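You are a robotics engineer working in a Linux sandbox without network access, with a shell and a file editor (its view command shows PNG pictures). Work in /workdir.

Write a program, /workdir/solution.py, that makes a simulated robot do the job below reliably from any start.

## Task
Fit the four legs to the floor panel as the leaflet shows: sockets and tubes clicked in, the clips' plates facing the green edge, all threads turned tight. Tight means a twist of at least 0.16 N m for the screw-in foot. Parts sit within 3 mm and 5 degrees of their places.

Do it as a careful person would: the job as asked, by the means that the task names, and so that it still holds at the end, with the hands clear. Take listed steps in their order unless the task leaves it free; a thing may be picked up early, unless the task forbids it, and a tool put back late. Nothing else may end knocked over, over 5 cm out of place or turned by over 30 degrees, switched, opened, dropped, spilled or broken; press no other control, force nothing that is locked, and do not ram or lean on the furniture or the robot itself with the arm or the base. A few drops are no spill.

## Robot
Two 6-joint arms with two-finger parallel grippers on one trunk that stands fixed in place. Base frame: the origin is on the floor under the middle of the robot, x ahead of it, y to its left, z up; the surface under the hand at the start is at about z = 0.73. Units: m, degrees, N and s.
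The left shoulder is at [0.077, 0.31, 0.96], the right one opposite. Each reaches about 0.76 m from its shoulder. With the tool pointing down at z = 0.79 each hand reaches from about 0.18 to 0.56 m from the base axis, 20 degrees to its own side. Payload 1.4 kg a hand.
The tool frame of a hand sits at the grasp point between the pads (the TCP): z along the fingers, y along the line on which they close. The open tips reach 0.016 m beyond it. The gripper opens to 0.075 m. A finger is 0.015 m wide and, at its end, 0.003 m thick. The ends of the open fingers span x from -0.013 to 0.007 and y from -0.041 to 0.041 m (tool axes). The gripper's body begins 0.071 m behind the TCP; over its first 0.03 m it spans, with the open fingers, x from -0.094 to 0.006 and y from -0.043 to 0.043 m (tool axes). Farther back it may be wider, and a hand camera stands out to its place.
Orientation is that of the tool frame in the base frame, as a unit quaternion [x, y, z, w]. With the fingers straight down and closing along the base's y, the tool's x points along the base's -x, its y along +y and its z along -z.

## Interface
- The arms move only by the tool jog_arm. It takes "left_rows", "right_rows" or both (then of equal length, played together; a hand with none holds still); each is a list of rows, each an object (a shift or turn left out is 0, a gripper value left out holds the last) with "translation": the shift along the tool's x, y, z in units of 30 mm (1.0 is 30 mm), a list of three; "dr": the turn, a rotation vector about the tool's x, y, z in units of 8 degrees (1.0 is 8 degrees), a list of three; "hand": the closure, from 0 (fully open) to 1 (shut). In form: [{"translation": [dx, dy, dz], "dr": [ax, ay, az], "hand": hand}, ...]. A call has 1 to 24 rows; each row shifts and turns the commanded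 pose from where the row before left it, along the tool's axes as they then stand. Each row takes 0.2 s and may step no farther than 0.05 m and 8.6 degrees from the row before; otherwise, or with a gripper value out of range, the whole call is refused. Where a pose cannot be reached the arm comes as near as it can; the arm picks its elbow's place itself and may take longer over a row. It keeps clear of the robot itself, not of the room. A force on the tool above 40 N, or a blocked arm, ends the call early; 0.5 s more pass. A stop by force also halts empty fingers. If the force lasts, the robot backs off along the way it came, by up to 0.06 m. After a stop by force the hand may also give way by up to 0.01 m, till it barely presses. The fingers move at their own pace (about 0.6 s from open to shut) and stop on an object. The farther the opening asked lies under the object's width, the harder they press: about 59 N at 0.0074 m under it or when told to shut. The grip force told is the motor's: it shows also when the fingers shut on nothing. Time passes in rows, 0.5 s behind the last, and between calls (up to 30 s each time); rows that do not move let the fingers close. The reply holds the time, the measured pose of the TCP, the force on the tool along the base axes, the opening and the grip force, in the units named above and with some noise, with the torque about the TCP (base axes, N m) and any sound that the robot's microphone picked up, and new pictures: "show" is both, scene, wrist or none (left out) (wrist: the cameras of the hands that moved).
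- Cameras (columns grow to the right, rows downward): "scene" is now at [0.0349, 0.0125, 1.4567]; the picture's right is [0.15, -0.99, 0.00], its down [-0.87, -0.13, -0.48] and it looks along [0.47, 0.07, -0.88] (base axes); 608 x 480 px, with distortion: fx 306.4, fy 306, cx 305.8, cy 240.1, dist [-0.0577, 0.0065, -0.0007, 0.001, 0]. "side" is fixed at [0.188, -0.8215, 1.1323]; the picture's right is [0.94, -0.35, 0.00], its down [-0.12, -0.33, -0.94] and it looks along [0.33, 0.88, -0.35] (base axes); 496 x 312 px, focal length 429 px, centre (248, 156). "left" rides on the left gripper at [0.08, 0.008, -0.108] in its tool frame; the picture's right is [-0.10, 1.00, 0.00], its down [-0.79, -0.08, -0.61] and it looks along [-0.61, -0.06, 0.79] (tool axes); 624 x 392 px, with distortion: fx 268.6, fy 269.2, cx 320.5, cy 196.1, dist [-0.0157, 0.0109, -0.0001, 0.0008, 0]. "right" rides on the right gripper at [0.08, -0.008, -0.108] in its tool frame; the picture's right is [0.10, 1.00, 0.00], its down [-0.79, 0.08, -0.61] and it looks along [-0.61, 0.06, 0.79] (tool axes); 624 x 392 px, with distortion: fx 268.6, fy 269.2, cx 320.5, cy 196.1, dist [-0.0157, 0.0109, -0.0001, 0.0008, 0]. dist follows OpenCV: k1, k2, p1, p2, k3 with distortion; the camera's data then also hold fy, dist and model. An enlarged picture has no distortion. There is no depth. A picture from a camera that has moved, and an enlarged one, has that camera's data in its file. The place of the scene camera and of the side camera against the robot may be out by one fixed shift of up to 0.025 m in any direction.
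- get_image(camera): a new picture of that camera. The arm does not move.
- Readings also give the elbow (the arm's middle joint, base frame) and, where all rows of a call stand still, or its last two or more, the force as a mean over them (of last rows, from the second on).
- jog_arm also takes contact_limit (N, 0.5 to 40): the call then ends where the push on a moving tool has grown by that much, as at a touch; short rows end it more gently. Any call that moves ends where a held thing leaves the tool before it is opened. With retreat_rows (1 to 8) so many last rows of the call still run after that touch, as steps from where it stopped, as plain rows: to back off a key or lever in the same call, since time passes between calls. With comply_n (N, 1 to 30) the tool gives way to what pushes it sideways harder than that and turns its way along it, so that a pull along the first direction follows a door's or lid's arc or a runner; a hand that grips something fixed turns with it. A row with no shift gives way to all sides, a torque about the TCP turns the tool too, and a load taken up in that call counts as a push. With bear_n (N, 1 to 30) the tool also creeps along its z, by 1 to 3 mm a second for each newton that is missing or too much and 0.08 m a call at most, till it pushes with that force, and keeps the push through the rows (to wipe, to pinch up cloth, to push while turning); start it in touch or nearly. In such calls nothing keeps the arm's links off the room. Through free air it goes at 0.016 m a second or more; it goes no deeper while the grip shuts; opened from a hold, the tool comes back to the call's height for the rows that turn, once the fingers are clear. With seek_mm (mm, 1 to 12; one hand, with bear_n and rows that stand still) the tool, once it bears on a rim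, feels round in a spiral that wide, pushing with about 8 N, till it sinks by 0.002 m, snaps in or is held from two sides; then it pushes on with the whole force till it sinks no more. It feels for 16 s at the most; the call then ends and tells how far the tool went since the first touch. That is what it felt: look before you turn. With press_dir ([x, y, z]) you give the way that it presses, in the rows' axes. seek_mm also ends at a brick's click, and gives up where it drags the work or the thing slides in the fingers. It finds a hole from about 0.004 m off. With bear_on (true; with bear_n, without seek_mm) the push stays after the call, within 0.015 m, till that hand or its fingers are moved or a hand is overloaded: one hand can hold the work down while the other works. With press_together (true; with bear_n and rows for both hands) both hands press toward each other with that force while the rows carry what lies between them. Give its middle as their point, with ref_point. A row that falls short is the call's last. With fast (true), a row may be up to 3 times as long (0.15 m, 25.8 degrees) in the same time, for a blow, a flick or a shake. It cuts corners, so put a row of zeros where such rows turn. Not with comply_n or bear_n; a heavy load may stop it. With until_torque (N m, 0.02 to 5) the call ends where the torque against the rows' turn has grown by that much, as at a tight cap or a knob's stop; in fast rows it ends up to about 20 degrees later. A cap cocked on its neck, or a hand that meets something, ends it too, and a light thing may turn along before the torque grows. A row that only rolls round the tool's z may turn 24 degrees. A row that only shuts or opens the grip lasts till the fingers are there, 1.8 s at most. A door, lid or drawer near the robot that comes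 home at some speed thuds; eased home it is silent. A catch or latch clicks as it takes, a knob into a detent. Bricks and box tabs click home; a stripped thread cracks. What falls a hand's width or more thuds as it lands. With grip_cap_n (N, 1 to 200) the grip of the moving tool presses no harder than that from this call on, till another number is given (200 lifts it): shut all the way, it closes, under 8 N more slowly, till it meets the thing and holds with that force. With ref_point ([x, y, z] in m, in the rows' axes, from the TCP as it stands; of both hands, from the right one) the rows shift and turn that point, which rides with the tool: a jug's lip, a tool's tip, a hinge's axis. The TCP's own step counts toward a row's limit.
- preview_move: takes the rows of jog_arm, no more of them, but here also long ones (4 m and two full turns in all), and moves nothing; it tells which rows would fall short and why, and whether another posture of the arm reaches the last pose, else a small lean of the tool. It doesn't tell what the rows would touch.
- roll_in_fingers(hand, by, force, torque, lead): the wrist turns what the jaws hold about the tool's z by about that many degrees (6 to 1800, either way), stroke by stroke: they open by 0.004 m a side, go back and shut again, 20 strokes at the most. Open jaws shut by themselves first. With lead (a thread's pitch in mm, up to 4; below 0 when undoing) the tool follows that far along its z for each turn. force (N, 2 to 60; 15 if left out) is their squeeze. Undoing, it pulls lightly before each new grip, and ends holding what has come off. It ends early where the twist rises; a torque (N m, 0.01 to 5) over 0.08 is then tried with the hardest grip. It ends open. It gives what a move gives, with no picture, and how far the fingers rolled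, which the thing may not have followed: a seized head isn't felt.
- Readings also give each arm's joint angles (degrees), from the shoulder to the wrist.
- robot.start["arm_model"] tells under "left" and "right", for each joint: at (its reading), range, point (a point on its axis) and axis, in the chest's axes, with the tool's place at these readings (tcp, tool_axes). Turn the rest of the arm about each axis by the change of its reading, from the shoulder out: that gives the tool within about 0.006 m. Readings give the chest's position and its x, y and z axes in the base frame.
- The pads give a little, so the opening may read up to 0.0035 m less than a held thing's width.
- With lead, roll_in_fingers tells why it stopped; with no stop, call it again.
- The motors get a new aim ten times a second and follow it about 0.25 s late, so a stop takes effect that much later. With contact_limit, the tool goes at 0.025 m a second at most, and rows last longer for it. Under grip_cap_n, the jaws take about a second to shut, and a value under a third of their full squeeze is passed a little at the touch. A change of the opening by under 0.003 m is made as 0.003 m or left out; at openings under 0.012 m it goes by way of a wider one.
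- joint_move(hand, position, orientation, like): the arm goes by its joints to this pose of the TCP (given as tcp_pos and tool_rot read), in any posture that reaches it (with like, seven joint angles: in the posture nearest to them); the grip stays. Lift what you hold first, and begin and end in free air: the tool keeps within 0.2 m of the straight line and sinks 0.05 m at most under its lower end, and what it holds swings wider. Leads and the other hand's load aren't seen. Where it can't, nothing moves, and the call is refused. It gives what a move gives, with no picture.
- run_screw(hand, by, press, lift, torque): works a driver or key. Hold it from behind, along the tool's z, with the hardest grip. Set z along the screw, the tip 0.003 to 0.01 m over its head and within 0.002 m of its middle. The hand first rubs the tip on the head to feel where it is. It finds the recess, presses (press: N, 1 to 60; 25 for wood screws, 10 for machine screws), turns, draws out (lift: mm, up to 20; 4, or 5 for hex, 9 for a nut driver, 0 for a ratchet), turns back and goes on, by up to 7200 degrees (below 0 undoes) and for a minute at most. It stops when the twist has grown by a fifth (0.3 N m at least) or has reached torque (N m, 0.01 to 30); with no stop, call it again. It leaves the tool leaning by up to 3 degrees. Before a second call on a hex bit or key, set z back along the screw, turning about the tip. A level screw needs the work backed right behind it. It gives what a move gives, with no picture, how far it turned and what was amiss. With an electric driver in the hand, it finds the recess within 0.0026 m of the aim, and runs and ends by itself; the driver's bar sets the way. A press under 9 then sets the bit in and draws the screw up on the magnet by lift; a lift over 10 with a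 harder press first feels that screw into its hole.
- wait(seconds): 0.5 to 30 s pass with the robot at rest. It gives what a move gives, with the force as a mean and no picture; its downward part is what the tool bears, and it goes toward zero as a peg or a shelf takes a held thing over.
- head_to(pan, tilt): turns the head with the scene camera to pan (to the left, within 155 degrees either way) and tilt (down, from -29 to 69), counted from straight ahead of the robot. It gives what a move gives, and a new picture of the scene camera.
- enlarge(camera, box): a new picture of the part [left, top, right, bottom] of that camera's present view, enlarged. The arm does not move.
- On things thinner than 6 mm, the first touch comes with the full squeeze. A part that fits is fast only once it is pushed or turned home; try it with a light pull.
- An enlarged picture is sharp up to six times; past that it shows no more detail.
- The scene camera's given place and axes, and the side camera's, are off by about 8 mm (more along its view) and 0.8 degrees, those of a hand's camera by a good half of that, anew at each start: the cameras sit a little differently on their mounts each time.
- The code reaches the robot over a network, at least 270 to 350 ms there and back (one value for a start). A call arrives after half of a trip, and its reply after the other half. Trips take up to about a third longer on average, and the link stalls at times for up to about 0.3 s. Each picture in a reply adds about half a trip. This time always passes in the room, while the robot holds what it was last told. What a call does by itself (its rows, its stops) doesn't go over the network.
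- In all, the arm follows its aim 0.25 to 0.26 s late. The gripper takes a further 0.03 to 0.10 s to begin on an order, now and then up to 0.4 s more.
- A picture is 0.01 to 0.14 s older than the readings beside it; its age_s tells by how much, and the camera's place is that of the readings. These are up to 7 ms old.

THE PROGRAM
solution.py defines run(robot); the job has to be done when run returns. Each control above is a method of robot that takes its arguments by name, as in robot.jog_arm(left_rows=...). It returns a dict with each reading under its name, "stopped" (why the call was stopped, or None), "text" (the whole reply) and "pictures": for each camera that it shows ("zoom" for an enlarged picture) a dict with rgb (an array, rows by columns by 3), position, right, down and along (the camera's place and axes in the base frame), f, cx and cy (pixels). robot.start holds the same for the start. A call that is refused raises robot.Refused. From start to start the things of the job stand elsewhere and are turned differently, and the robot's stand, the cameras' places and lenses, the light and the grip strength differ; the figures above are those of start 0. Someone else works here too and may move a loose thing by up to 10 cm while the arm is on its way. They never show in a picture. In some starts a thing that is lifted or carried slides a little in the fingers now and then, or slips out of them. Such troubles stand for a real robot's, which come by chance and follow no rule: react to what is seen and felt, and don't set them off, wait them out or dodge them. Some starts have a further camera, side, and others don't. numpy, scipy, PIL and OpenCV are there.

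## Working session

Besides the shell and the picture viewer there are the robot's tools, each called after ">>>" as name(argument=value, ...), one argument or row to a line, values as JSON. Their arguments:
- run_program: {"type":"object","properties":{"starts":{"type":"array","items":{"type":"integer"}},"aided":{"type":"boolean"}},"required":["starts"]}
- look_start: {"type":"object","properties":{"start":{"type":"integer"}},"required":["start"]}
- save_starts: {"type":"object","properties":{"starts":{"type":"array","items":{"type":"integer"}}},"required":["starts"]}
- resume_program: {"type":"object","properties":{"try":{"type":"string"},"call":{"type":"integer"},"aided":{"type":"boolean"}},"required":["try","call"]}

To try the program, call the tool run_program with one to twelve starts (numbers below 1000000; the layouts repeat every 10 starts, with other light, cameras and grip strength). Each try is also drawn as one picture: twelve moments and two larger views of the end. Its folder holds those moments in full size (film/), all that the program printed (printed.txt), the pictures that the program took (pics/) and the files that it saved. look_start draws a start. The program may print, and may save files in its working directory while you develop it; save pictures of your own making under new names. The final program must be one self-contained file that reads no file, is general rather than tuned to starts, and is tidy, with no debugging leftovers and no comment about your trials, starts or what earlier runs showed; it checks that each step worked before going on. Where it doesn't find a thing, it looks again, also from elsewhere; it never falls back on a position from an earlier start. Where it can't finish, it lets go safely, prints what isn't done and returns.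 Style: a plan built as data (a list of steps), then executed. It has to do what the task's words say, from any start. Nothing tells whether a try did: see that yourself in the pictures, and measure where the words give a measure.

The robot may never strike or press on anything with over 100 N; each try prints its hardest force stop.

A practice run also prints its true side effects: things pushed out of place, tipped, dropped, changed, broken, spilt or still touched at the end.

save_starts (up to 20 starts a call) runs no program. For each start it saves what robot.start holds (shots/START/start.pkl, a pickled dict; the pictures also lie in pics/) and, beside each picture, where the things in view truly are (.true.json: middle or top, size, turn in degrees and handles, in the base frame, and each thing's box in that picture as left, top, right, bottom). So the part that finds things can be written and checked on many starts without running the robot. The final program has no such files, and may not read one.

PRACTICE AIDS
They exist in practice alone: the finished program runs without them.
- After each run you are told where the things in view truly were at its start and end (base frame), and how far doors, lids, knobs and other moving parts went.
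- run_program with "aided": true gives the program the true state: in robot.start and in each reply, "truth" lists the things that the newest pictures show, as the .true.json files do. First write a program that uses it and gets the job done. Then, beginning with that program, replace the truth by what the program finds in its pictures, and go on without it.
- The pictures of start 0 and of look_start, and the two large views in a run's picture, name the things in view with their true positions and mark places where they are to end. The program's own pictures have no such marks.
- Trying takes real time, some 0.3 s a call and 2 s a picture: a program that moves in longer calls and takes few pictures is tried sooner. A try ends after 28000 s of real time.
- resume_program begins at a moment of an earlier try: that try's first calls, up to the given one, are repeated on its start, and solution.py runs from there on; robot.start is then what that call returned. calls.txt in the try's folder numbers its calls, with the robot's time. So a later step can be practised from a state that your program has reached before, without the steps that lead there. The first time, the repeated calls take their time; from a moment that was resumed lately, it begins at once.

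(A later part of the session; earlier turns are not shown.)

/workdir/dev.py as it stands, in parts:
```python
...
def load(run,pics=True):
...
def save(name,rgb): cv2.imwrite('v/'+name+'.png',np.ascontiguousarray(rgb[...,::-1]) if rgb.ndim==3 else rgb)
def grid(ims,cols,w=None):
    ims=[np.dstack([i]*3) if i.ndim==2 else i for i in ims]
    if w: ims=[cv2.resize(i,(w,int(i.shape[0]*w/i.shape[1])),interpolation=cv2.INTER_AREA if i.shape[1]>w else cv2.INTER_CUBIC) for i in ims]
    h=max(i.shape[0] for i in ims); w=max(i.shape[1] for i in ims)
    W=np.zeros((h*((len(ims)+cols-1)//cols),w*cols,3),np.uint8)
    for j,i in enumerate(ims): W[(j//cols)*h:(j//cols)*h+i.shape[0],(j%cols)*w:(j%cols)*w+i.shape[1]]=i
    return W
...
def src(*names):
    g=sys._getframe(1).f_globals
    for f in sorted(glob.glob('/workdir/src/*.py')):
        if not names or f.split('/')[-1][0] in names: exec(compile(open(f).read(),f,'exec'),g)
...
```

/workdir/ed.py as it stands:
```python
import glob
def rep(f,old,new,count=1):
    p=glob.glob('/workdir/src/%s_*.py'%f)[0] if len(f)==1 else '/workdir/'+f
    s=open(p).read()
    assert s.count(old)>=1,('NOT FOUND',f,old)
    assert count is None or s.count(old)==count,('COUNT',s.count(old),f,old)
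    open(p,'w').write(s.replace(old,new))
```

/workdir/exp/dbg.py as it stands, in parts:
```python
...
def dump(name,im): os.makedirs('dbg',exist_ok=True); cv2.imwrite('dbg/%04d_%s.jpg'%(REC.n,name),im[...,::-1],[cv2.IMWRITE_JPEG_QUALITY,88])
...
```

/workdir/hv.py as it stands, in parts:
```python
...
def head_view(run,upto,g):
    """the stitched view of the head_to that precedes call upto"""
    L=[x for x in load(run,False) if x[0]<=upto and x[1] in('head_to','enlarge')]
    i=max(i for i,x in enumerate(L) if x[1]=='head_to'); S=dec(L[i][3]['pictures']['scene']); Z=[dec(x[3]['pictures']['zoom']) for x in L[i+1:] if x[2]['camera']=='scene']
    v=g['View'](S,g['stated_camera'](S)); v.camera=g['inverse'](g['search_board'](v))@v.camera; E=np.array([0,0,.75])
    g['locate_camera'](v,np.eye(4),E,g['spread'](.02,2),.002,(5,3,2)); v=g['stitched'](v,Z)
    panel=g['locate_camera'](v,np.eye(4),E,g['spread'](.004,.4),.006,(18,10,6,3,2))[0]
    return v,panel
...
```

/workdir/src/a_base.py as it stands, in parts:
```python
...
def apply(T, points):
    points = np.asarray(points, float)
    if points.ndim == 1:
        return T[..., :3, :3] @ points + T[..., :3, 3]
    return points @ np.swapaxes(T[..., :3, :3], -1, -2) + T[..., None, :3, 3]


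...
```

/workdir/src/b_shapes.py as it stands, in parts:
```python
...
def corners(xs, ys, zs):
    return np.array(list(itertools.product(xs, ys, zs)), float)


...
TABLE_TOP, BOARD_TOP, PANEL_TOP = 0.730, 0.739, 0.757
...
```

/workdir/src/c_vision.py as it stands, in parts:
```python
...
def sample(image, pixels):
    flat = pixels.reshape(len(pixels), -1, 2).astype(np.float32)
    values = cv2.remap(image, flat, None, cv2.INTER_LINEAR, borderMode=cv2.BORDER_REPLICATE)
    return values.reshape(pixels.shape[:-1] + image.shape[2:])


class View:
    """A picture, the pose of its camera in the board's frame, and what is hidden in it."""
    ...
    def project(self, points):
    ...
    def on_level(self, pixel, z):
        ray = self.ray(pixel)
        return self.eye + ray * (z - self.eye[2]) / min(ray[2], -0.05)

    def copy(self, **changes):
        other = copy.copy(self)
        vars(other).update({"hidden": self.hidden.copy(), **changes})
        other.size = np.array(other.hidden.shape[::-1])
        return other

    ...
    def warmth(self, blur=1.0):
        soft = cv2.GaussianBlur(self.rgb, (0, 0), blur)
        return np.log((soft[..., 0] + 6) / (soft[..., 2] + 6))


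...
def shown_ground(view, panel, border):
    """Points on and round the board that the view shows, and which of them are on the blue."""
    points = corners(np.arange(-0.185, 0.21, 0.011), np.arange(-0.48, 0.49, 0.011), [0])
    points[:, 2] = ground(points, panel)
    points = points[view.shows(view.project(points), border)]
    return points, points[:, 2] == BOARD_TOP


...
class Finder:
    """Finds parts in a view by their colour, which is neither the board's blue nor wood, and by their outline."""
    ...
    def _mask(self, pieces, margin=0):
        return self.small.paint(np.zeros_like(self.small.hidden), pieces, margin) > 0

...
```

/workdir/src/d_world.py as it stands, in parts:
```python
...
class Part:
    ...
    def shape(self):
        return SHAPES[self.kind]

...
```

```bash
cd /workdir && cat src/i_main.py exp/dbg.py exp/common.py hv.py det.py pl.py dev.py lg.sh mk.sh
```

```text
# --------------------------------------------------------------------------------------
# The plan and its execution
# --------------------------------------------------------------------------------------

MOST_FAILURES = 8                                   # of one step


def set_up(cell, dither):
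    cell.find_board()
    cell.survey()
    for arm in reversed(cell.arms.values()):
        cell.calibrate(arm)


def make_room(cell, dither):
    for _ in range(6):
        move = plan_making_room(cell)
        if move is None:
            return
        carry_out(cell, move, None)


def inspect(cell, dither):
    cell.survey()


def clear_hand(cell, arm):
    """After a failure: sets down or lets go of what the hand holds, and draws the hand back."""
    part = arm.held
    if part and part.state == "held" and arm.width > 0.012:
        arm.relax()
        arm.rise(max(0.9 - arm.tool[2, 3], 0))
        cell.look_in_hand(arm)
        set_down(cell, arm, plan_rest(cell, arm))
    elif abs(arm.goal - park_joints(arm.side)).max() > DEG:
        arm.relax()
        arm.held = None
        if part and part.state == "held":
            cell.bench.parts.remove(part)
        if arm.opening == 0:
            arm.grasp(min(max(arm.width, 0.035) + 0.014, OPEN))
        arm.draw_back(STAND_OFF)


def put_down_anywhere(cell, arm):
    """Lowers what the hand holds till it touches something, and opens."""
    part, arm.held = arm.held, None
    if part in cell.bench.parts and part.state == "held":
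        cell.bench.parts.remove(part)
        with contextlib.suppress(Trouble):
            arm.rise(min(0, BOARD_TOP + 0.012 - arm.tool[2, 3]), contact_limit=8)
    arm.grasp(min(arm.width + 0.014, OPEN))
    arm.draw_back(STAND_OFF)


def recover(cell):
    """Empties and parks both hands."""
    for arm in sorted(cell.arms.values(), key=lambda arm: -abs(arm.goal - park_joints(arm.side)).max()):
        for way_out in (clear_hand, clear_hand, put_down_anywhere):
            try:
                way_out(cell, arm)
                cell.park(arm)
                break
            except (Trouble, cell.robot.Refused) as trouble:
                print(f"While clearing the {arm.side} hand: {trouble}.")


@dataclass
class Step:
    text: str
    action: callable
    part: tuple = ()                                # the kind and the leg, in a step that fits a part
    passed: bool = False
    failures: int = 0

    def done(self, cell):
        return cell.bench is not None and cell.bench.fitted(*self.part) if self.part else self.passed


def make_plan():
    def steps(action, kind, words):
        return [Step(words.format(leg + 1), action, (k, leg)) for k, leg in ORDER if k == kind]

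    return [Step("find the kit and learn where the hands are", set_up),
            *steps(click_in, "socket", "click in the socket of leg {}"),
            Step("move parts that the legs would hem in", make_room),
            *steps(click_in, "tube", "click in the tube of leg {}"),
            *steps(slide_on, "clip", "slide a clip onto leg {}, its plate toward the green edge"),
            *steps(screw_in, "foot", "screw in the foot of leg {} till it is tight"),
            Step("park the hands and inspect the work", inspect)]


def execute(cell, plan):
    """Does the first step that is not done, again and again; after a failure the bench is surveyed anew."""
    unsure = False
    for _ in range(6 * len(plan)):
        step = next((step for step in plan if not step.done(cell)), None)
        if step is None or step.failures >= MOST_FAILURES:
            return
        try:
            if unsure and plan[0].passed:
                cell.survey()
            else:
                plan[-1].passed = False
                step.action(cell, *step.part, dither=1.5 * max(0, step.failures - 1))
                step.passed = True
            unsure = False
        except (Trouble, cell.robot.Refused) as trouble:
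            print(f"While trying to {step.text}: {trouble}.")
            step.failures += 1
            unsure = True
            if cell.bench:
                recover(cell)


def run(robot):
    cell, plan = Cell(robot), make_plan()
    try:
        execute(cell, plan)
    finally:
        if cell.bench:
            recover(cell)
        left = [step.text for step in plan if not step.done(cell)]
        print("Not done: " + "; ".join(left) + "." if left else "All four legs are fitted.")
PANELS={0:(.476,.11),1:(.476,-.04),2:(.526,.06),3:(.476,.11),4:(.426,.06),5:(.426,.01),6:(.476,.11),7:(.476,-.09),8:(.476,.01),9:(.426,.11)}
ORIGIN=np.array([PANELS[START%10][0]-.001,PANELS[START%10][1],0])
KINDS={'leg socket':'socket','leg tube':'tube','plinth clip':'clip','screw-in foot':'foot'}
G=globals(); REC=None; LOG=None; LAST={}; RESUME=None; STOP_AFTER=None; MOST_TROUBLES=99; CELL=None
def six(d): return '(%s|%s)'%(' '.join('%.1f'%x for x in d[:3]*1e3),' '.join('%.1f'%x for x in d[3:]/DEG))
def mm(p): return '('+' '.join('%.1f'%(x*1e3) for x in p)+')'
def dg(p): return '('+' '.join('%.1f'%(x/DEG) for x in p)+')'
def log(*a): print('%4d %4.0f'%(REC.n,REC.t),*a,file=LOG,flush=True)
def overlay(view,shape,T,im=None):
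    if im is None:
        im=(255*np.minimum(view.rgb/255.,1)**.6).astype(np.uint8); im[view.hidden>0]=im[view.hidden>0]*[1,.8,1]
    P,t,K=shape.edges(apply(inverse(T),view.eye)); uv=view.project(apply(T,P)); ok=view.shows(uv)
    for (u,v),k in zip(uv[ok],K[ok]): cv2.circle(im,(int(u*8),int(v*8)),6,[(255,0,0),(0,255,0),(255,255,0),(255,0,255)][k],-1,cv2.LINE_AA,3)
    return im
def dump(name,im): os.makedirs('dbg',exist_ok=True); cv2.imwrite('dbg/%04d_%s.jpg'%(REC.n,name),im[...,::-1],[cv2.IMWRITE_JPEG_QUALITY,88])
def vs_truth(kind,T):
    t=[t for t in REC.truth or [] if KINDS.get(t['name'])==kind]
    if not t: return ''
    m=apply(T,SHAPES[kind].middle); t=min(t,key=lambda t:norm(np.array(t['centre'])-ORIGIN-m))
    return 'ERR%s tilt %.1f/%s'%(mm(m-t['centre']+ORIGIN),angle(T[:3,2],EZ)/DEG,t.get('tilt'))+(' yaw %.1f/%s'%(np.arctan2(T[1,0],T[0,0])/DEG,t['yaw']+90) if kind=='clip' else '')
def hook(owner,name):
    def deco(f):
        old=G[name] if owner is None else getattr(owner,name)
        def new(*a,**k): return f(old,*a,**k)
        G.__setitem__(name,new) if owner is None else setattr(owner,name,new)
    return deco
@hook(None,'fit')
def _(old,shape,view,*a,**k):
    r=old(shape,view,*a,**k); LAST.setdefault('fits',[]).append((view,r)); LAST['fits']=LAST['fits'][-60:]; return r
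@hook(None,'locate_camera')
def _(old,view,*a,**k):
    r=old(view,*a,**k); LAST['loc']=(view,r); LAST['nloc']=LAST.get('nloc',0)+1; return r
@hook(Cell,'fix')
def _(old,c,arm,leg=None):
    LAST['nloc']=0; c.wrist_view(arm); before=arm.model.camera(arm.q); ok=old(c,arm,leg); v,(panel,cov,e1,e2)=LAST['loc']
    log('    fix',arm.side[0],'OK' if ok else 'FAILED','x%d'%LAST['nloc'],'%.2f/%d %.2f/%d'%(e1.support,len(e1.hit),e2.support,len(e2.hit)),'surprise',six(mismatch(before,v.camera,arm.tool[:3,3])),'sd',mm(np.sqrt(np.diag(cov)[:3])),'panel',mm(panel[:2,3]),'%.1f'%(np.arctan2(panel[1,0],panel[0,0])/DEG))
    if not ok or LAST['nloc']>1: dump('fix',overlay(v,PANEL_EDGES,panel,overlay(v,FIXTURE_EDGES,np.eye(4))))
    return ok
@hook(Cell,'fix_mount')
def _(old,c,arm):
    ok=old(c,arm); log('    mount',ok,'%.2f'%max(r.edges.support for v,r in LAST['fits'][-3:]),six(arm.model.x[12:])); return ok
def shares(e): return 'sup %.2f/%d o%.2f c%.2f'%(e.support,len(e.hit),e.share(OUTLINE),e.share(CREASE,STRIPE))
@hook(Cell,'sight')
def _(old,c,arm,part):
    LAST['fits']=[]; before=part.pose; ok=old(c,arm,part); v,r=LAST['fits'][0]
    log('    sight',part.kind,ok,' / '.join(shares(r.edges) for v,r in LAST['fits']),'moved',six(mismatch(before,part.pose,part.middle)),vs_truth(part.kind,part.pose))
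    REC.note('sight',kind=part.kind,before=before,pose=part.pose,camera=v.camera,hidden=np.packbits(v.hidden))
    dump('sight',overlay(v,part.shape,r.pose if part.pose is before else part.pose)); return ok
@hook(Cell,'look_in_hand')
def _(old,c,arm):
    LAST['fits']=[]; before=arm.grip; part=arm.held
    try: return old(c,arm)
    finally:
        if LAST['fits']:
            v,r=next(((v,r) for v,r in LAST['fits'] if r.pose is arm.grip),LAST['fits'][0])
            log('    hand',part.kind,'x%d'%len(LAST['fits']),shares(r.edges),'moved',six(mismatch(before,arm.grip,PAD)),'sd',six(np.sqrt(np.diag(r.covariance))),'w',arm.width,vs_truth(part.kind,arm.tool@arm.grip))
            REC.note('hand',kind=part.kind,before=before,pose=arm.grip,camera=v.camera,hidden=np.packbits(v.hidden)); dump('hand',overlay(v,part.shape,r.pose))
@hook(Arm,'settle')
def _(old,arm,*a,**k):
    n=REC.n; e=old(arm,*a,**k)
    if 'above' in k or e>2*MM: log('    settle %.1f in %d'%(e*1e3,REC.n-n),'q3 %.0f'%(arm.q[2]/DEG))
    return e
@hook(Arm,'bear')
def _(old,arm,T,point,force):
    old(arm,T,point,force); log('    bear %.0f'%force,'off',mm(apply(arm.tool,point)-apply(T,point)),'turn %.1f'%(norm(between(T,arm.tool)[3:])/DEG),'F',arm.reply[arm.side+'_wrist_force'],arm.reply.get('heard',''))
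@hook(Arm,'push')
def _(old,arm,point,forces):
    old(arm,point,forces)
    if arm.reply.get('heard'): log('    push %.0f'%max(forces),arm.reply.get('heard',''))
    LAST['push']=max(LAST.get('push',0),max(forces))
@hook(None,'press_home')
def _(old,arm):
    LAST['push']=0
    try: old(arm)
    finally: log('  pressed',arm.held.kind,'to %.0f'%LAST['push'],'clicked',arm.clicked,'firmest %.0f'%firmest_push(arm.side,arm.q))
@hook(Arm,'grasp')
def _(old,arm,opening,force=200):
    off=between(arm.wanted,arm.tool); old(arm,opening,force)
    if opening==0 and force==200: log('    shut w',arm.width,'off',six(off))
@hook(Arm,'send')
def _(old,arm,*a,**k):
    old(arm,*a,**k)
    if 'screw' in LAST and arm.opening==0 and len(a)==1:
        f=sys._getframe(3).f_locals
        if 'along' in f: LAST['screw'].append('%d:%.2f'%((f['foot'].turned+f['step'])/DEG,(STIFFNESS*(arm.goal-arm.q))@f['along']))
    if arm.reply.get('heard') and 'snap' not in str(arm.reply['heard']): log('    HEARD',arm.reply['heard'])
@hook(None,'screw_in')
def _(old,*a,**k):
    LAST['screw']=[]
    try: old(*a,**k)
    finally: log('  twists',' '.join(LAST.pop('screw')))
@hook(None,'plan_strokes')
def _(old,*a):
    r=old(*a); log('  strokes',r[0].side,'lean %d'%round(r[1].lean/DEG),'%d'%round((r[2]-r[3])/DEG)); return r
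@hook(None,'take')
def _(old,c,arm,part,grasp):
    log('  take',part.kind,mm(part.middle),'t%d'%round(angle(part.pose[:3,2],EZ)/DEG),arm.side,'h%d lean %d'%(round(apply(grasp.tool,PAD)[2]*1e3),round(grasp.lean/DEG)))
    ok=old(c,arm,part,grasp)
    if not ok: log('  REPLAN')
    return ok
@hook(None,'carry_out')
def _(old,c,m,leg):
    log('  move cost %.0f'%m.cost,'to leg' if m.place is None else 'to '+mm(m.place[:3,3])+' t%d'%round(angle(m.place[:3,2],EZ)/DEG)); return old(c,m,leg)
@hook(Cell,'head_view')
def _(old,c,pan,tilt):
    try: v=old(c,pan,tilt); LAST['head']=v.copy(); return v
    finally:
        v,(panel,cov,e1,e2)=LAST['loc']; log('    head',pan,tilt,'%.2f/%d %.2f/%d'%(e1.support,len(e1.hit),e2.support,len(e2.hit)),'panel',mm(panel[:2,3]),'%.1f'%(np.arctan2(panel[1,0],panel[0,0])/DEG))
@hook(Finder,'seated')
def _(old,f,kind,seat):
    g=old(f,kind,seat); log('    seated',kind,mm(seat[:2,3]),'%.2f'%g.score,six(mismatch(seat,g.pose,seat[:3,3]))); return g
@hook(Finder,'search')
def _(old,f):
    gs=old(f); log('    found',' '.join('%s%.2f'%(g.kind[0],g.score) for g in gs)); return gs
@hook(Cell,'search')
def _(old,c,view):
    v=view.copy(); old(c,view); im=overlay(v,PANEL_EDGES,c.bench.panel)
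    for p in c.bench.parts: im=overlay(v,p.shape,p.pose,im)
    dump('search',cv2.resize(im,None,fx=min(1,1500/im.shape[1]),fy=min(1,1500/im.shape[1]),interpolation=cv2.INTER_AREA)); log('    missing',{k:c.bench.missing(k) for k in SEATS if c.bench.missing(k)})
@hook(None,'recover')
def _(old,c):
    e=sys.exc_info()[1]
    if e is not None: log('TROUBLE',repr(e),' < '.join(f.name for f in traceback.extract_tb(e.__traceback__)[::-1] if f.name not in('_','new')))
    old(c)
@hook(None,'clear_hand')
def _(old,c,arm):
    try: old(c,arm)
    except Exception as e: log('TROUBLE in clear_hand',repr(e)); raise
class Enough(BaseException): pass
def plain(c):
    parts=c.bench.parts
    return {'n':REC.n,'parts':[dict(vars(p)) for p in parts],'bench':dict(vars(c.bench),parts=None),'head':c.head_frame,'random':c.random,
      'arms':{s:(dict(vars(a),robot=None,model=None,picture=None,reply=dict(a.reply,pictures={}),held=parts.index(a.held) if a.held in parts else None),dict(vars(a.model))) for s,a in c.arms.items()}}
def restore(run,n):
    d=pickle.load(open('/workdir/runs/%s/ck/%d.pkl'%(run,n),'rb')); REC.n=n
    c=Cell.__new__(Cell); c.robot=REC; c.arms={}; parts=[Part(**p) for p in d['parts']]; c.head_frame=d['head']; c.random=d['random']
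    for s,(a,m) in d['arms'].items():
        A=Arm.__new__(Arm); A.__dict__.update(a); A.robot=REC; A.model=Calibration.__new__(Calibration); A.model.__dict__.update(m); A.held=None if a['held'] is None else parts[a['held']]; c.arms[s]=A
    c.bench=Bench.__new__(Bench); c.bench.__dict__.update(d['bench']); c.bench.parts=parts
    return c
@hook(None,'make_plan')
def _(old):
    plan=old()
    def wrapped(i,step,action):
        def f(c,*a,**k):
            if STOP_AFTER is not None and i>STOP_AFTER or sum(s.failures for s in plan)>=MOST_TROUBLES: raise Enough()
            if c.bench and i: os.makedirs('ck',exist_ok=True); pickle.dump(plain(c),open('ck/%d.pkl'%REC.n,'wb'))
            log('STEP',i,step.text,'cpu %.0f'%time.process_time()); action(c,*a,**k)
        return f
    for i,step in enumerate(plan): step.action=wrapped(i,step,step.action)
    if RESUME: plan[0].passed=True; plan[5].passed=CELL.bench.on_leg('tube',0) is not None
    return plan
_run=run
def run(robot):
    global REC,LOG,CELL,Cell
    REC=Rec(robot); LOG=open('log.txt','w')
    if RESUME:
        CELL=restore(*RESUME); Real=Cell; Cell=lambda robot:CELL
    try: _run(REC)
    except Enough: pass
    except Exception: log('CRASH',traceback.format_exc()); raise
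    finally:
        log('END cpu %.0f'%time.process_time()); print('calls',REC.n,'time %.0f'%REC.t,'cpu %.0f'%time.process_time())
import pickle, time, os, sys, traceback, re
np.set_printoptions(precision=4,suppress=True,linewidth=200)
START=int(os.getcwd().split('start')[-1]) if 'start' in os.getcwd() else 0
class Rec:
    """dev recorder"""
    def __init__(s, robot):
        s._r=robot; s.Refused=robot.Refused; s.start=robot.start; s.f=open('log.pkl','wb'); s.n=0; s.t=0; s.truth=None; s.last=None; s.pics={}
        s._save('start',{},robot.start)
    def _save(s,name,k,r):
        r=dict(r); s.t=r.get('time',s.t); s.last=r
        if r.get('truth') and r.get('pictures'): s.truth=r['truth']
        if not r.get('stopped'): r.pop('text',None)
        r['pictures']={c:dict(p,rgb=cv2.imencode('.jpg',p['rgb'],[cv2.IMWRITE_JPEG_QUALITY,95])[1]) for c,p in r.get('pictures',{}).items()}
        pickle.dump((s.n,name,k,r),s.f); s.f.flush()
    def note(s,tag,**k):
        pickle.dump((s.n,'note',{'tag':tag},dict(k,pictures={})),s.f); s.f.flush()
    def __getattr__(s,name):
        def f(**k):
            s.n+=1
            r=getattr(s._r,name)(**k); s._save(name,k,r); return r
        return f
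from dev import *
def head_view(run,upto,g):
    """the stitched view of the head_to that precedes call upto"""
    L=[x for x in load(run,False) if x[0]<=upto and x[1] in('head_to','enlarge')]
    i=max(i for i,x in enumerate(L) if x[1]=='head_to'); S=dec(L[i][3]['pictures']['scene']); Z=[dec(x[3]['pictures']['zoom']) for x in L[i+1:] if x[2]['camera']=='scene']
    v=g['View'](S,g['stated_camera'](S)); v.camera=g['inverse'](g['search_board'](v))@v.camera; E=np.array([0,0,.75])
    g['locate_camera'](v,np.eye(4),E,g['spread'](.02,2),.002,(5,3,2)); v=g['stitched'](v,Z)
    panel=g['locate_camera'](v,np.eye(4),E,g['spread'](.004,.4),.006,(18,10,6,3,2))[0]
    return v,panel
def notes(run,g,tags=('sight','hand'),kind=None):
    out=[]
    for n,name,k,r in load(run,False):
        if name=='enlarge': Z=r['pictures']['zoom']
        if name=='note' and k['tag'] in tags and kind in(None,r['kind']):
            v=g['View'](dec(Z),r['camera']); v.hidden=np.unpackbits(r['hidden'])[:v.hidden.size].reshape(v.hidden.shape); out.append((run,n,k['tag'],v,r))
    return out
from dev import *
src('a','b','c')
import time
KINDS={'leg socket':'socket','leg tube':'tube','plinth clip':'clip','screw-in foot':'foot'}
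ims=[]; res={}; tubes=[]
for s in map(int,sys.argv[1]):
    S,Z,cam=pickle.load(open(f'data/tiles{s}.pkl','rb')); t0=time.time(); v=stitched(View(S,cam),Z)
    panel,cov,e1,e2=locate_camera(v,np.eye(4),EZ*.75,spread(.005,.5),.002,(6,3,2))
    F=Finder(v,panel); like=F.likeness.copy(); parts=[(g.score,g.kind,g.pose) for g in F.search()]; res[s]=[(k,T) for _,k,T in parts]
    O=np.array([PANELS[s][0]-.001,PANELS[s][1],0]); tr=[t for t in truth(s) if t['name'] in KINDS]; out=[]
    for sc,k,T in parts:
        m=apply(T,SHAPES[k].middle); t=min(tr,key=lambda t:norm(t['centre']-O-m)); d=(m-t['centre']+O)*1e3; dt=angle(T[:3,2],EZ)/DEG-t['tilt']
        bad=KINDS[t['name']]!=k or norm(d)>4 or (abs(dt)>6 and not(k=='clip' and abs(dt)>174))
        if k=='tube':
            u=v.project(m); cv=v.copy(hidden=v.hidden*0); im=(255*np.minimum(v.rgb/255.,1)**.6).astype(np.uint8); cv2.circle(im,tuple(v.project(apply(T,EZ*.108)).astype(int).tolist()),7,(255,0,0),-1); tubes.append(cv2.getRectSubPix(im,(260,260),tuple(map(float,u))))
        out.append(('\n   BAD %s/%s %s t%d%+d %.2f\n  '%(k,t['name'],d.round(),t['tilt'],dt,sc)) if bad else '%s%.2f'%(k if '[' in k else k[0],sc))
    print(s,len(parts),'%.1fs'%(time.time()-t0),'sup %.2f %.2f'%(e1.support,e2.support),(panel[:2,3]*1e3).round(1),' '.join(out))
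    v.hidden[:]=0; im=None
    for sc,k,T in parts: im=draw(v,SHAPES[k],T,im)
    ims+=[im,cv2.resize(((like+1)*127).astype(np.uint8),im.shape[1::-1])]
save('a',grid(ims[:6],2,1000))
if len(res)==10: pickle.dump(res,open('data/layouts.pkl','wb'))
if len(sys.argv)>2:
    a=ims[0]; l=np.dstack([ims[1]]*3); w=a.shape[1]
    save('a',grid([np.hstack([x[100:760,int(w*.04):int(w*.34)],x[100:760,int(w*.54):int(w*.9)]]) for x in (a,l)],1))
save('b',grid(tubes,10,150))
from dev import *
import time,types
t0=time.time(); src('a','b','c','d','e','g'); print('load %.1f'%(time.time()-t0),{k:len(v) for k,v in GRASPS.items()})
LAY=pickle.load(open('data/layouts.pkl','rb'))
def fake(s,parts=None):
    base=shift(-PANELS[s][0]+.001,-PANELS[s][1],0); arms={}
    for side in SIDES:
        a=Arm.__new__(Arm); a.side=side; a.model=Calibration(side,base,np.eye(4)); a.held=None; a.width=OPEN; arms[side]=a
    b=Bench(base); b.parts=[Part(k,T) for k,T in (parts or LAY[s])]
    return types.SimpleNamespace(arms=arms,bench=b,random=np.random.default_rng(0))
def simulate(c,verbose=True):
    ok=True; total=0
    for kind,legs in(('socket',(0,1,2,3)),('tube',(0,1,2,3)),('clip',(2,3)),('foot',(0,1,2,3))):
        out=[]
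        if kind=='tube':
            for i in range(4):
                t=time.time(); m=plan_making_room(c)
                if not m: break
                out.append('ROOM %s %s->%s [%.0fs]'%(m.part.kind,(m.part.middle*1e3).round(),(m.place[:3,3]*1e3).round(),time.time()-t)); m.part.pose=m.place; total+=1
        for leg in legs:
            txt=''
            for i in range(5):
                t=time.time()
                try: m=plan_next(c,kind,leg,0.)
                except Trouble as e: txt+=' FAIL %s'%[(p.middle*1e3).round() for p in c.bench.loose(kind)]; ok=False; break
                total+=1; dt=time.time()-t
                txt+=('%.0f:'%m.cost if i==0 else '>')+('' if m.part.kind==kind else '('+m.part.kind+')')+'%s%d/%d'%(m.arm.side[0].upper(),round(apply(m.grasp.tool,PAD)[2]*1e3),round(m.grasp.lean/DEG))+('[%.0fs]'%dt if dt>2 else '')
                if m.place is None:
                    m.part.pose,m.part.state,m.part.leg=c.bench.seat(kind,leg),'fitted',leg
                    if kind=='foot':
                        try: a,g,h,l=plan_strokes(c,m.part); txt+=' ~%s%d:%d'%(a.side[0].upper(),round(g.lean/DEG),round((h-l)/DEG))
                        except Trouble: txt+=' NOSTROKE'; ok=False
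                    break
                m.part.pose=m.place; txt+='@t%d'%round(angle(m.place[:3,2],EZ)/DEG)
            out.append(txt)
        if verbose: print('   ',kind[0],' | '.join(out))
    return ok,total
if __name__=='__main__':
    for s in map(int,sys.argv[1]):
        t=time.time(); print(s,simulate(fake(s)),'%.0fs'%(time.time()-t))
import pickle, glob, json, numpy as np, cv2, sys
np.set_printoptions(precision=4,suppress=True,linewidth=200)
def load(run,pics=True):
    if not run.startswith('runs/'): run='runs/'+run
    f=open(run+'/log.pkl','rb'); out=[]
    while True:
        try: n,name,k,r=pickle.load(f)
        except Exception: break
        if pics:
            for p in r['pictures'].values(): p['rgb']=cv2.imdecode(p['rgb'],1)
        out.append((n,name,k,r))
    return out
def dec(p):
    return dict(p,rgb=cv2.imdecode(p['rgb'],1)) if p['rgb'].ndim<3 else p
def save(name,rgb): cv2.imwrite('v/'+name+'.png',np.ascontiguousarray(rgb[...,::-1]) if rgb.ndim==3 else rgb)
def grid(ims,cols,w=None):
    ims=[np.dstack([i]*3) if i.ndim==2 else i for i in ims]
    if w: ims=[cv2.resize(i,(w,int(i.shape[0]*w/i.shape[1])),interpolation=cv2.INTER_AREA if i.shape[1]>w else cv2.INTER_CUBIC) for i in ims]
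    h=max(i.shape[0] for i in ims); w=max(i.shape[1] for i in ims)
    W=np.zeros((h*((len(ims)+cols-1)//cols),w*cols,3),np.uint8)
    for j,i in enumerate(ims): W[(j//cols)*h:(j//cols)*h+i.shape[0],(j%cols)*w:(j%cols)*w+i.shape[1]]=i
    return W
PANELS={0:(.476,.11),1:(.476,-.04),2:(.526,.06),3:(.476,.11),4:(.426,.06),5:(.426,.01),6:(.476,.11),7:(.476,-.09),8:(.476,.01),9:(.426,.11)}
def truth(s):
    th={}
    for f in glob.glob(f'/workdir/shots/{s%20}/pics/*.true.json'):
        for t in json.load(open(f))['things']: th[(t['name'],tuple(t['centre']))]=t
    return [t for k,t in sorted(th.items())]
def src(*names):
    g=sys._getframe(1).f_globals
    for f in sorted(glob.glob('/workdir/src/*.py')):
        if not names or f.split('/')[-1][0] in names: exec(compile(open(f).read(),f,'exec'),g)
def draw(view,shape,T,im=None,col=None):
    g=sys._getframe(1).f_globals
    if im is None: im=(255*np.minimum(view.rgb/255.,1)**.6).astype(np.uint8)
    P,t,K=shape.edges(g['apply'](g['inverse'](T),view.eye)); uv=view.project(g['apply'](T,P)); ok=view.shows(uv)
    for (u,v),k in zip(uv[ok],K[ok]): cv2.circle(im,(int(u*8),int(v*8)),6,col or [(255,0,0),(0,255,0),(255,255,0),(255,0,255)][k],-1,cv2.LINE_AA,3)
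    return im
def scene_views(run):
    g=sys._getframe(1).f_globals; View=g['View']
    L=load(run,False); S=[dec(r['pictures']['scene']) for n,nm,k,r in L if nm=='head_to'][-1]
    v=View(S,g['stated_camera'](S)); O=g['search_board'](v); v.camera=g['inverse'](O)@v.camera
    g['locate_camera']([v],np.array([0,0,.75]),g['spread'](.02,2),(5,3,2))
    Z=[View(dec(r['pictures']['zoom']),v.camera) for n,nm,k,r in L if nm=='enlarge' and k['camera']=='scene']
    r=g['locate_camera'](Z,np.array([0,0,.75]),g['spread'](.005,.5),(6,3,2)); v.camera=Z[0].camera
    return v,Z,O,r,g['stated_camera'](S)
RUNS={0:'004_start0',1:'004_start1',2:'004_start2',**{s:f'005_start{s}' for s in range(3,10)}}
#!/bin/bash
# lg.sh run [from to] : with a range, everything; else only the notable lines
f=/workdir/runs/$1/log.txt
if [ -n "$2" ]; then awk -v a=$2 -v b=$3 '$1>=a && $1<=b' $f | sed -E 's/ sd \([^)]*\)//; s/  +/ /g' | cut -c1-190
else python3 - $f <<'P'
import sys,re
for l in open(sys.argv[1]):
    keep=re.search('STEP|TROUBLE|FAILED|REPLAN|HEARD|take|False|CRASH|twists|strokes|END|missing {.+}|pressed|^[A-Z ] *[A-Za-z]',l) and 'missing {}' not in l
    m=re.search(r'ERR\(([^)]*)\)',l)
    if m and max(abs(float(x)) for x in m.group(1).split())>4: keep=True
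    m=re.search(r'settle ([0-9.]+)',l)
    if m and float(m.group(1))>3: keep=True
    m=re.search(r'bear 4 off \(\S+ \S+ (\S+)\)',l)
    if m and float(m.group(1))>3.5: keep=True
    m=re.search(r'hand \w+ x(\d+) sup ([0-9.]+)',l)
    if m and (int(m.group(1))>1 or float(m.group(2))<.7): keep=True
    if keep:
        l=re.sub(r' sd \([^)]*\)','',l.rstrip()); l=re.sub(r'STEP (\d+) .* cpu',r'STEP \1 cpu',l); print(re.sub('  +',' ',l)[:230])
P
fi
#!/bin/bash
# mk.sh expfile... : build solution.py from src + dev helpers
cd /workdir; cat src/*.py exp/common.py exp/dbg.py "$@" > solution.py; python -m py_compile solution.py
```

```bash
cd /workdir && export OMP_NUM_THREADS=1 OPENBLAS_NUM_THREADS=1 && python - <<'E'
from ed import rep
rep('b',"outer=19.9, inner=16.9, gap=38, neck=4, back=-30.0, front=-33.8","outer=21.2, inner=18.2, gap=26, neck=5, back=-30.5, front=-34.0")
rep('g',"39.8","41.6",3)
rep('g',"((-9, y, 17), 49.5,","((-7.5, y, 17), 53,")
rep('d',"(0, 0, 9, 22), (-24, 0, 9, 23)","(0, 0, 9, 23), (-24, 0, 9, 23)")
E
(python det.py 0123456789 > /tmp/det.txt 2>&1; python pl.py 0123456789 > /tmp/pl.txt 2>&1) & 
./lg.sh 017_start0 290 400 | head -120
```

```text
 290 543 STEP 10 slide a clip onto leg 3, its plate toward the green edge cpu 20
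 290 543 move cost 13 to leg
 290 543 take clip (72.7 412.7 748.2) t0 left h17 lean 32
 293 559 fix l OK x1 0.80/49 0.00/0 surprise (1.5 1.2 -3.4|0.7 0.6 0.7) panel (-0.4 0.3) 0.0
 294 559 sight clip True sup 0.78/134 o0.81 c0.72 moved (-0.5 2.1 -1.4|1.3 -1.0 1.5) ERR(-0.8 -0.3 -1.3) tilt 1.6/0 yaw 60.8/60.0
 300 569 shut w 0.041 off (0.5 -1.2 -0.7|0.3 0.2 0.1)
 304 580 hand clip x1 sup 0.84/102 o0.88 c0.77 moved (-0.5 0.8 -0.8|0.2 0.8 1.4) w 0.041 ERR(-1.2 1.5 0.8) tilt 0.4/2 yaw -1.9/-2.0
 304 580 fix l OK x1 0.76/244 0.93/26 surprise (-1.8 0.4 0.7|-0.2 0.2 -0.2) panel (-0.3 0.3) -0.0
 309 588 settle 1.2 in 4 q3 104
 311 589 hand clip x1 sup 0.86/102 o0.90 c0.79 moved (-0.0 -0.0 -0.0|0.2 0.1 0.3) w 0.041 ERR(-3.4 0.8 1.9) tilt 1.1/1 yaw -0.7/0.0
 311 589 fix l OK x1 0.75/238 0.93/27 surprise (0.6 0.9 -1.0|0.0 0.1 0.1) panel (-0.2 0.2) -0.0
 311 589 settle 0.4 in 0 q3 104
 313 594 bear 4 off (-2.7 1.4 -9.4) turn 0.8 F [1.7, 0.0, 2.9] 
 314 597 bear 2 off (-2.3 1.1 0.2) turn 0.5 F [0.7, 0.3, 6.3] 
 319 605 fix l OK x1 0.74/242 0.94/34 surprise (0.6 -0.2 -0.8|-0.1 -0.0 0.0) panel (-0.4 -0.0) -0.0
 320 605 sight clip True sup 0.83/51 o0.81 c0.77 moved (0.8 0.5 -0.2|-0.4 -0.2 1.9) ERR(-1.7 0.4 -0.2) tilt 0.4/0 yaw 1.9/0.0
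 320 605 STEP 11 slide a clip onto leg 4, its plate toward the green edge cpu 21
 320 605 move cost 24 to (-3.6 6.4 757.0) t0
 320 605 take clip (67.0 300.5 748.3) t1 left h15 lean 10
 321 611 fix l OK x1 0.90/94 0.88/14 surprise (-0.9 0.9 -0.1|-0.1 -0.2 0.1) panel (-0.2 0.0) -0.1
 322 611 sight clip True sup 0.69/145 o0.63 c0.76 moved (0.2 -0.5 0.1|0.7 1.1 1.1) ERR(2.2 -0.9 0.4) tilt 2.6/0 yaw 171.3/170.0
 325 616 settle 6.3 in 2 q3 67
 328 622 shut w 0.04 off (-0.2 -0.5 -0.7|-0.1 -0.1 0.1)
 332 632 hand clip x1 sup 0.85/96 o0.80 c0.87 moved (-0.5 -0.0 -4.3|1.2 -2.3 -4.9) w 0.04 ERR(-3.1 -0.2 3.4) tilt 3.1/2 yaw 49.9/50.0
 332 632 fix l OK x1 0.73/42 0.95/41 surprise (1.2 2.9 0.9|0.1 -0.2 0.2) panel (-0.1 -0.1) -0.0
 334 636 bear 1 off (0.2 -0.1 5.4) turn 0.2 F [2.3, 0.5, 8.5] 
 338 643 move cost 13 to leg
 338 643 take clip (-9.0 1.0 772.2) t0 left h17 lean 32
 339 648 fix l OK x1 0.67/68 0.94/31 surprise (0.0 0.1 -1.0|-0.3 0.2 -0.1) panel (-0.0 0.1) -0.0
 340 648 sight clip False sup 0.19/133 o0.19 c0.19 moved (-0.0 -0.0 0.0|0.0 0.0 0.0) ERR(-1.0 3.0 6.2) tilt 0.0/0 yaw 45.4/45.0
 340 648 found 
 340 648 missing {'clip': 1}
 340 648 TROUBLE Trouble('a clip is no longer where it was') stand_off < take < carry_out < bring < slide_on < f < execute
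 355 670 head 0 58 0.79/598 0.98/103 panel (-0.4 0.0) -0.0
 355 670 seated foot (-65.3 100.1) 0.07 (-0.3 -0.6 -10.9|-0.5 1.1 0.0)
 355 670 seated foot (-65.5 -99.9) -0.11 (-0.3 -0.0 -6.8|-0.1 -0.5 0.0)
 355 670 seated foot (84.7 99.9) 0.20 (-0.1 -0.3 -9.7|0.2 -0.4 0.0)
 355 670 seated foot (84.5 -100.1) -0.05 (-0.3 0.1 -10.0|0.0 -0.8 -0.0)
 355 670 seated clip (-65.3 100.1) 0.37 (-0.4 0.3 -1.1|-0.0 0.7 -89.1)
 355 670 seated clip (-65.5 -99.9) 0.65 (-0.0 -1.2 0.4|-0.3 0.3 -0.9)
 355 670 found f0.80 f0.76 f0.90 f0.85
 355 670 missing {'clip': 1}
 371 687 head 14 52 0.83/600 0.98/104 panel (-0.5 0.0) -0.1
 371 687 found 
 371 687 missing {'clip': 1}
 384 702 head -14 64 0.79/598 0.97/102 panel (-0.5 -0.0) -0.0
 384 702 found 
 384 702 missing {'clip': 1}
 384 702 STEP 11 slide a clip onto leg 4, its plate toward the green edge cpu 55
 385 721 fix l OK x1 0.66/212 0.95/36 surprise (2.4 -0.8 -0.4|-0.5 -0.4 -0.0) panel (-0.1 0.1) -0.1
 385 721 found f0.71 c0.72 c0.63
 385 721 missing {}
 385 721 move cost 20 to (-50.0 320.0 775.0) t0
 385 721 take foot (-183.8 -217.0 757.5) t1 left h9 lean 10
 386 738 fix l OK x1 0.84/160 0.90/18 surprise (-1.8 -0.8 -0.8|0.3 -0.1 -0.2) panel (-0.0 -0.1) -0.1
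 387 738 sight foot True sup 0.87/126 o0.89 c0.80 moved (0.0 1.0 1.1|1.5 1.1 -0.0) ERR(-0.7 1.0 0.6) tilt 1.2/0
 393 748 shut w 0.0461 off (-0.1 1.1 -0.8|-0.0 -0.0 -0.0)
 397 757 hand foot x1 sup 0.93/94 o0.96 c0.84 moved (-0.7 -0.1 -0.1|0.9 -1.7 -0.2) w 0.0461 ERR(-0.9 -0.5 -0.6) tilt 2.0/2
 397 757 fix l OK x1 0.86/116 0.93/25 surprise (-0.0 0.5 0.5|-0.2 -0.1 0.1) panel (-0.1 0.2) -0.1
 400 763 bear 1 off (-1.5 0.6 1.1) turn 0.3 F [1.1, -1.2, 2.2] 
```

```bash
cd /workdir && export OMP_NUM_THREADS=1 OPENBLAS_NUM_THREADS=1 && cat > t.py <<'E'
from dev import *
import hv
src('a','b','c')
ims=[]; out=[]
for run,n in (('017_start0',355),('017_start2',180),('016_start4',170)):
    v,panel=hv.head_view(run,n,globals()); out.append((dict(vars(v)),panel))
    F=Finder(v.copy(),panel)
    im=(255*np.minimum(v.rgb/255.,1)**.7).astype(np.uint8)
    u=v.project(corners((-.17,.17),(-.22,.22),(.74,.86))); lo=u.min(0).astype(int).clip(0); hi=u.max(0).astype(int)
    like=cv2.resize(((F.likeness+1)*127).astype(np.uint8),im.shape[1::-1])
    ims+=[im[lo[1]:hi[1],lo[0]:hi[0]],like[lo[1]:hi[1],lo[0]:hi[0]]]
pickle.dump(out,open('data/hv3.pkl','wb'))
save('a',grid(ims,2,700))
E
python t.py; cat /tmp/det.txt
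```

```text
(no output)
```

View /workdir/v/a.png

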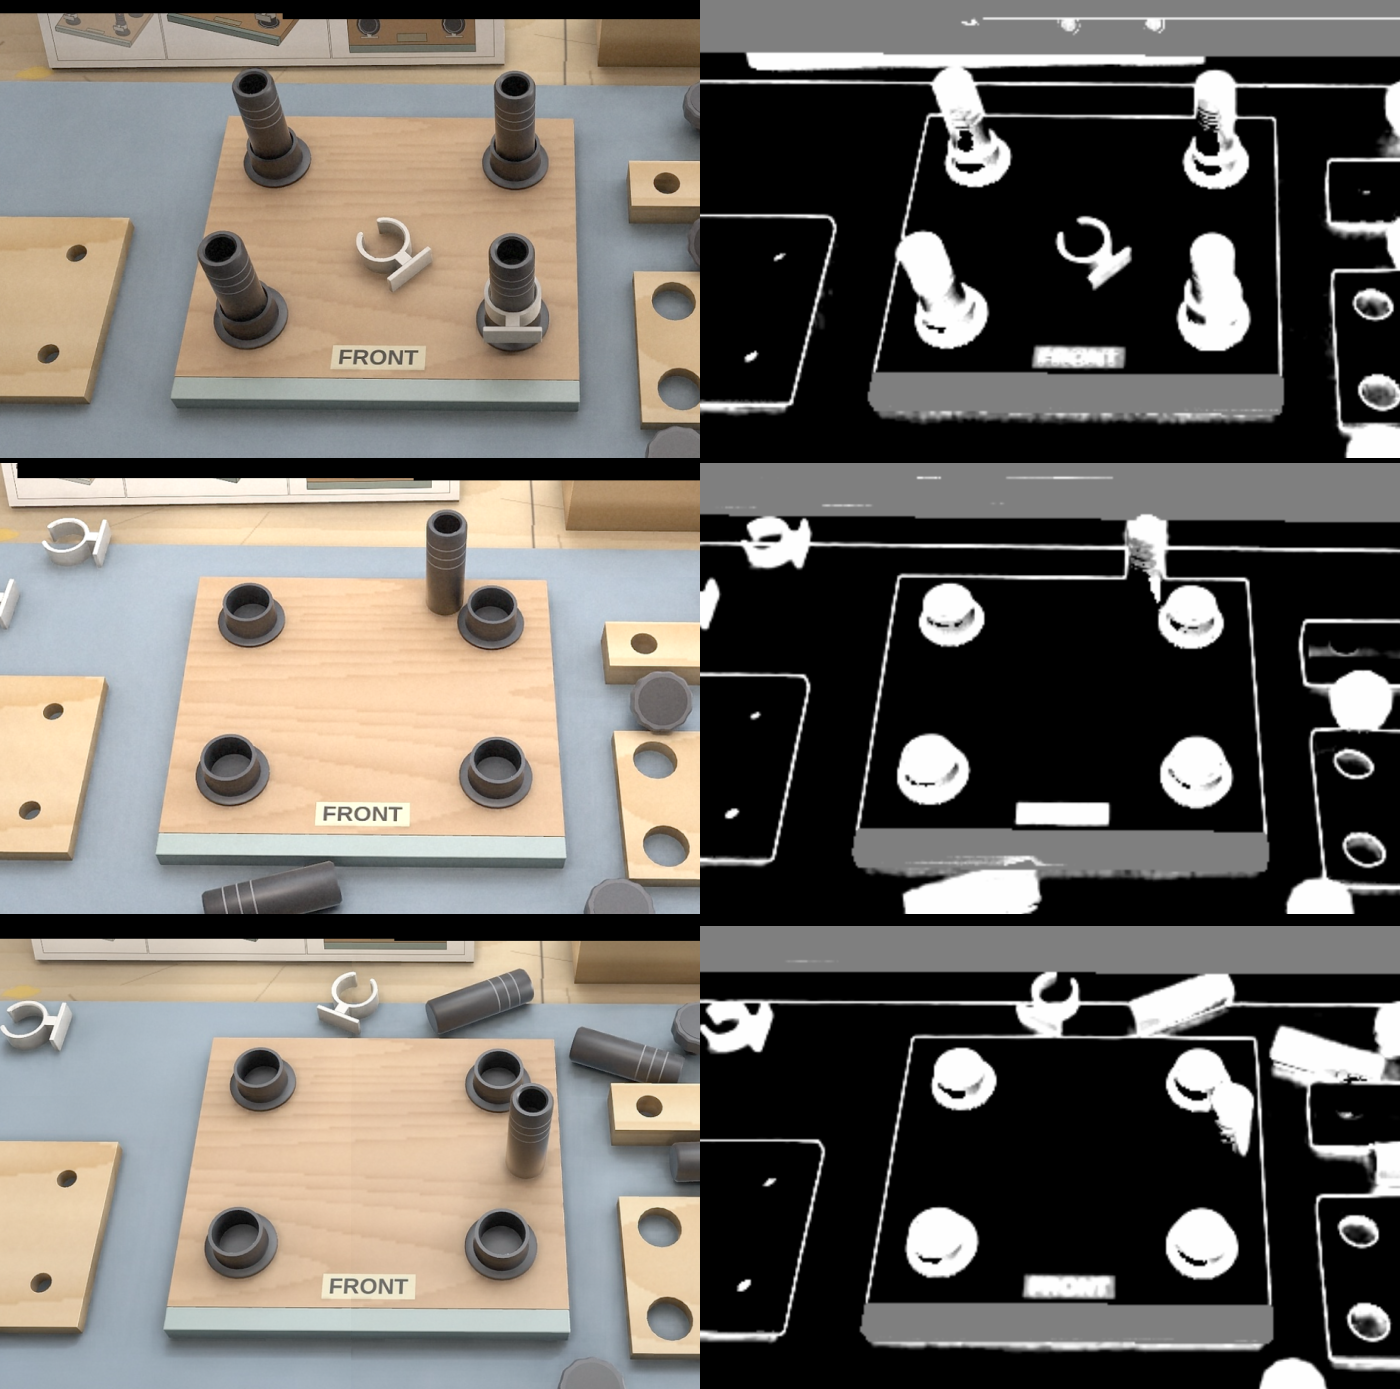

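```bash
cd /workdir && export OMP_NUM_THREADS=1 OPENBLAS_NUM_THREADS=1 && cat > t.py <<'E'
from dev import *
src('a','b','c')
ims=[]
for d,panel in pickle.load(open('data/hv3.pkl','rb')):
    v=View.__new__(View); v.__dict__.update(d)
    F=Finder(v.copy(),panel); s=F.small
    top=F._mask([apply(panel,corners((-.11,.132),(-.147,.147),[PANEL_TOP]))])
    w=s.warmth(.6); l=s.rgb.mean(2)
    pts,blue=shown_ground(s,panel,2); cold=np.median(sample(w,s.project(pts[blue])[None]))
    ww=np.median(w[top]); wl=np.median(l[top]); print(cold,ww,wl,np.median(sample(w,s.project(pts[~blue])[None])))
    tone=(w-cold)/(ww-cold); 
    u=s.project(corners((-.17,.17),(-.22,.22),(.74,.86))); lo=u.min(0).astype(int).clip(0); hi=u.max(0).astype(int)
    for a in (tone/1.3,l/wl/1.3):
        ims.append(cv2.applyColorMap((a.clip(0,1)*255).astype(np.uint8),cv2.COLORMAP_JET)[lo[1]:hi[1],lo[0]:hi[0],::-1])
    # label
    lab=(tone<.75)&top&F._mask([corners((-.115,-.06),(-.05,.05),[PANEL_TOP])]); P=np.array([s.on_level(np.array([x,y]),PANEL_TOP) for y,x in zip(*np.nonzero(lab))]); print(P.min(0),P.max(0))
save('a',grid(ims,2,650))
E
python t.py; cat /tmp/det.txt
```

```text
-0.14399084 0.5317744 131.19841 0.5037011
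[-0.107  -0.0343  0.757 ] [-0.0888  0.0348  0.757 ]
-0.15011942 0.49343786 192.88086 0.45868102
[-0.1085 -0.0354  0.757 ] [-0.0881  0.0352  0.757 ]
-0.17450193 0.43569407 170.09488 0.4124785
[-0.1075 -0.0343  0.757 ] [-0.0885  0.0347  0.757 ]
```

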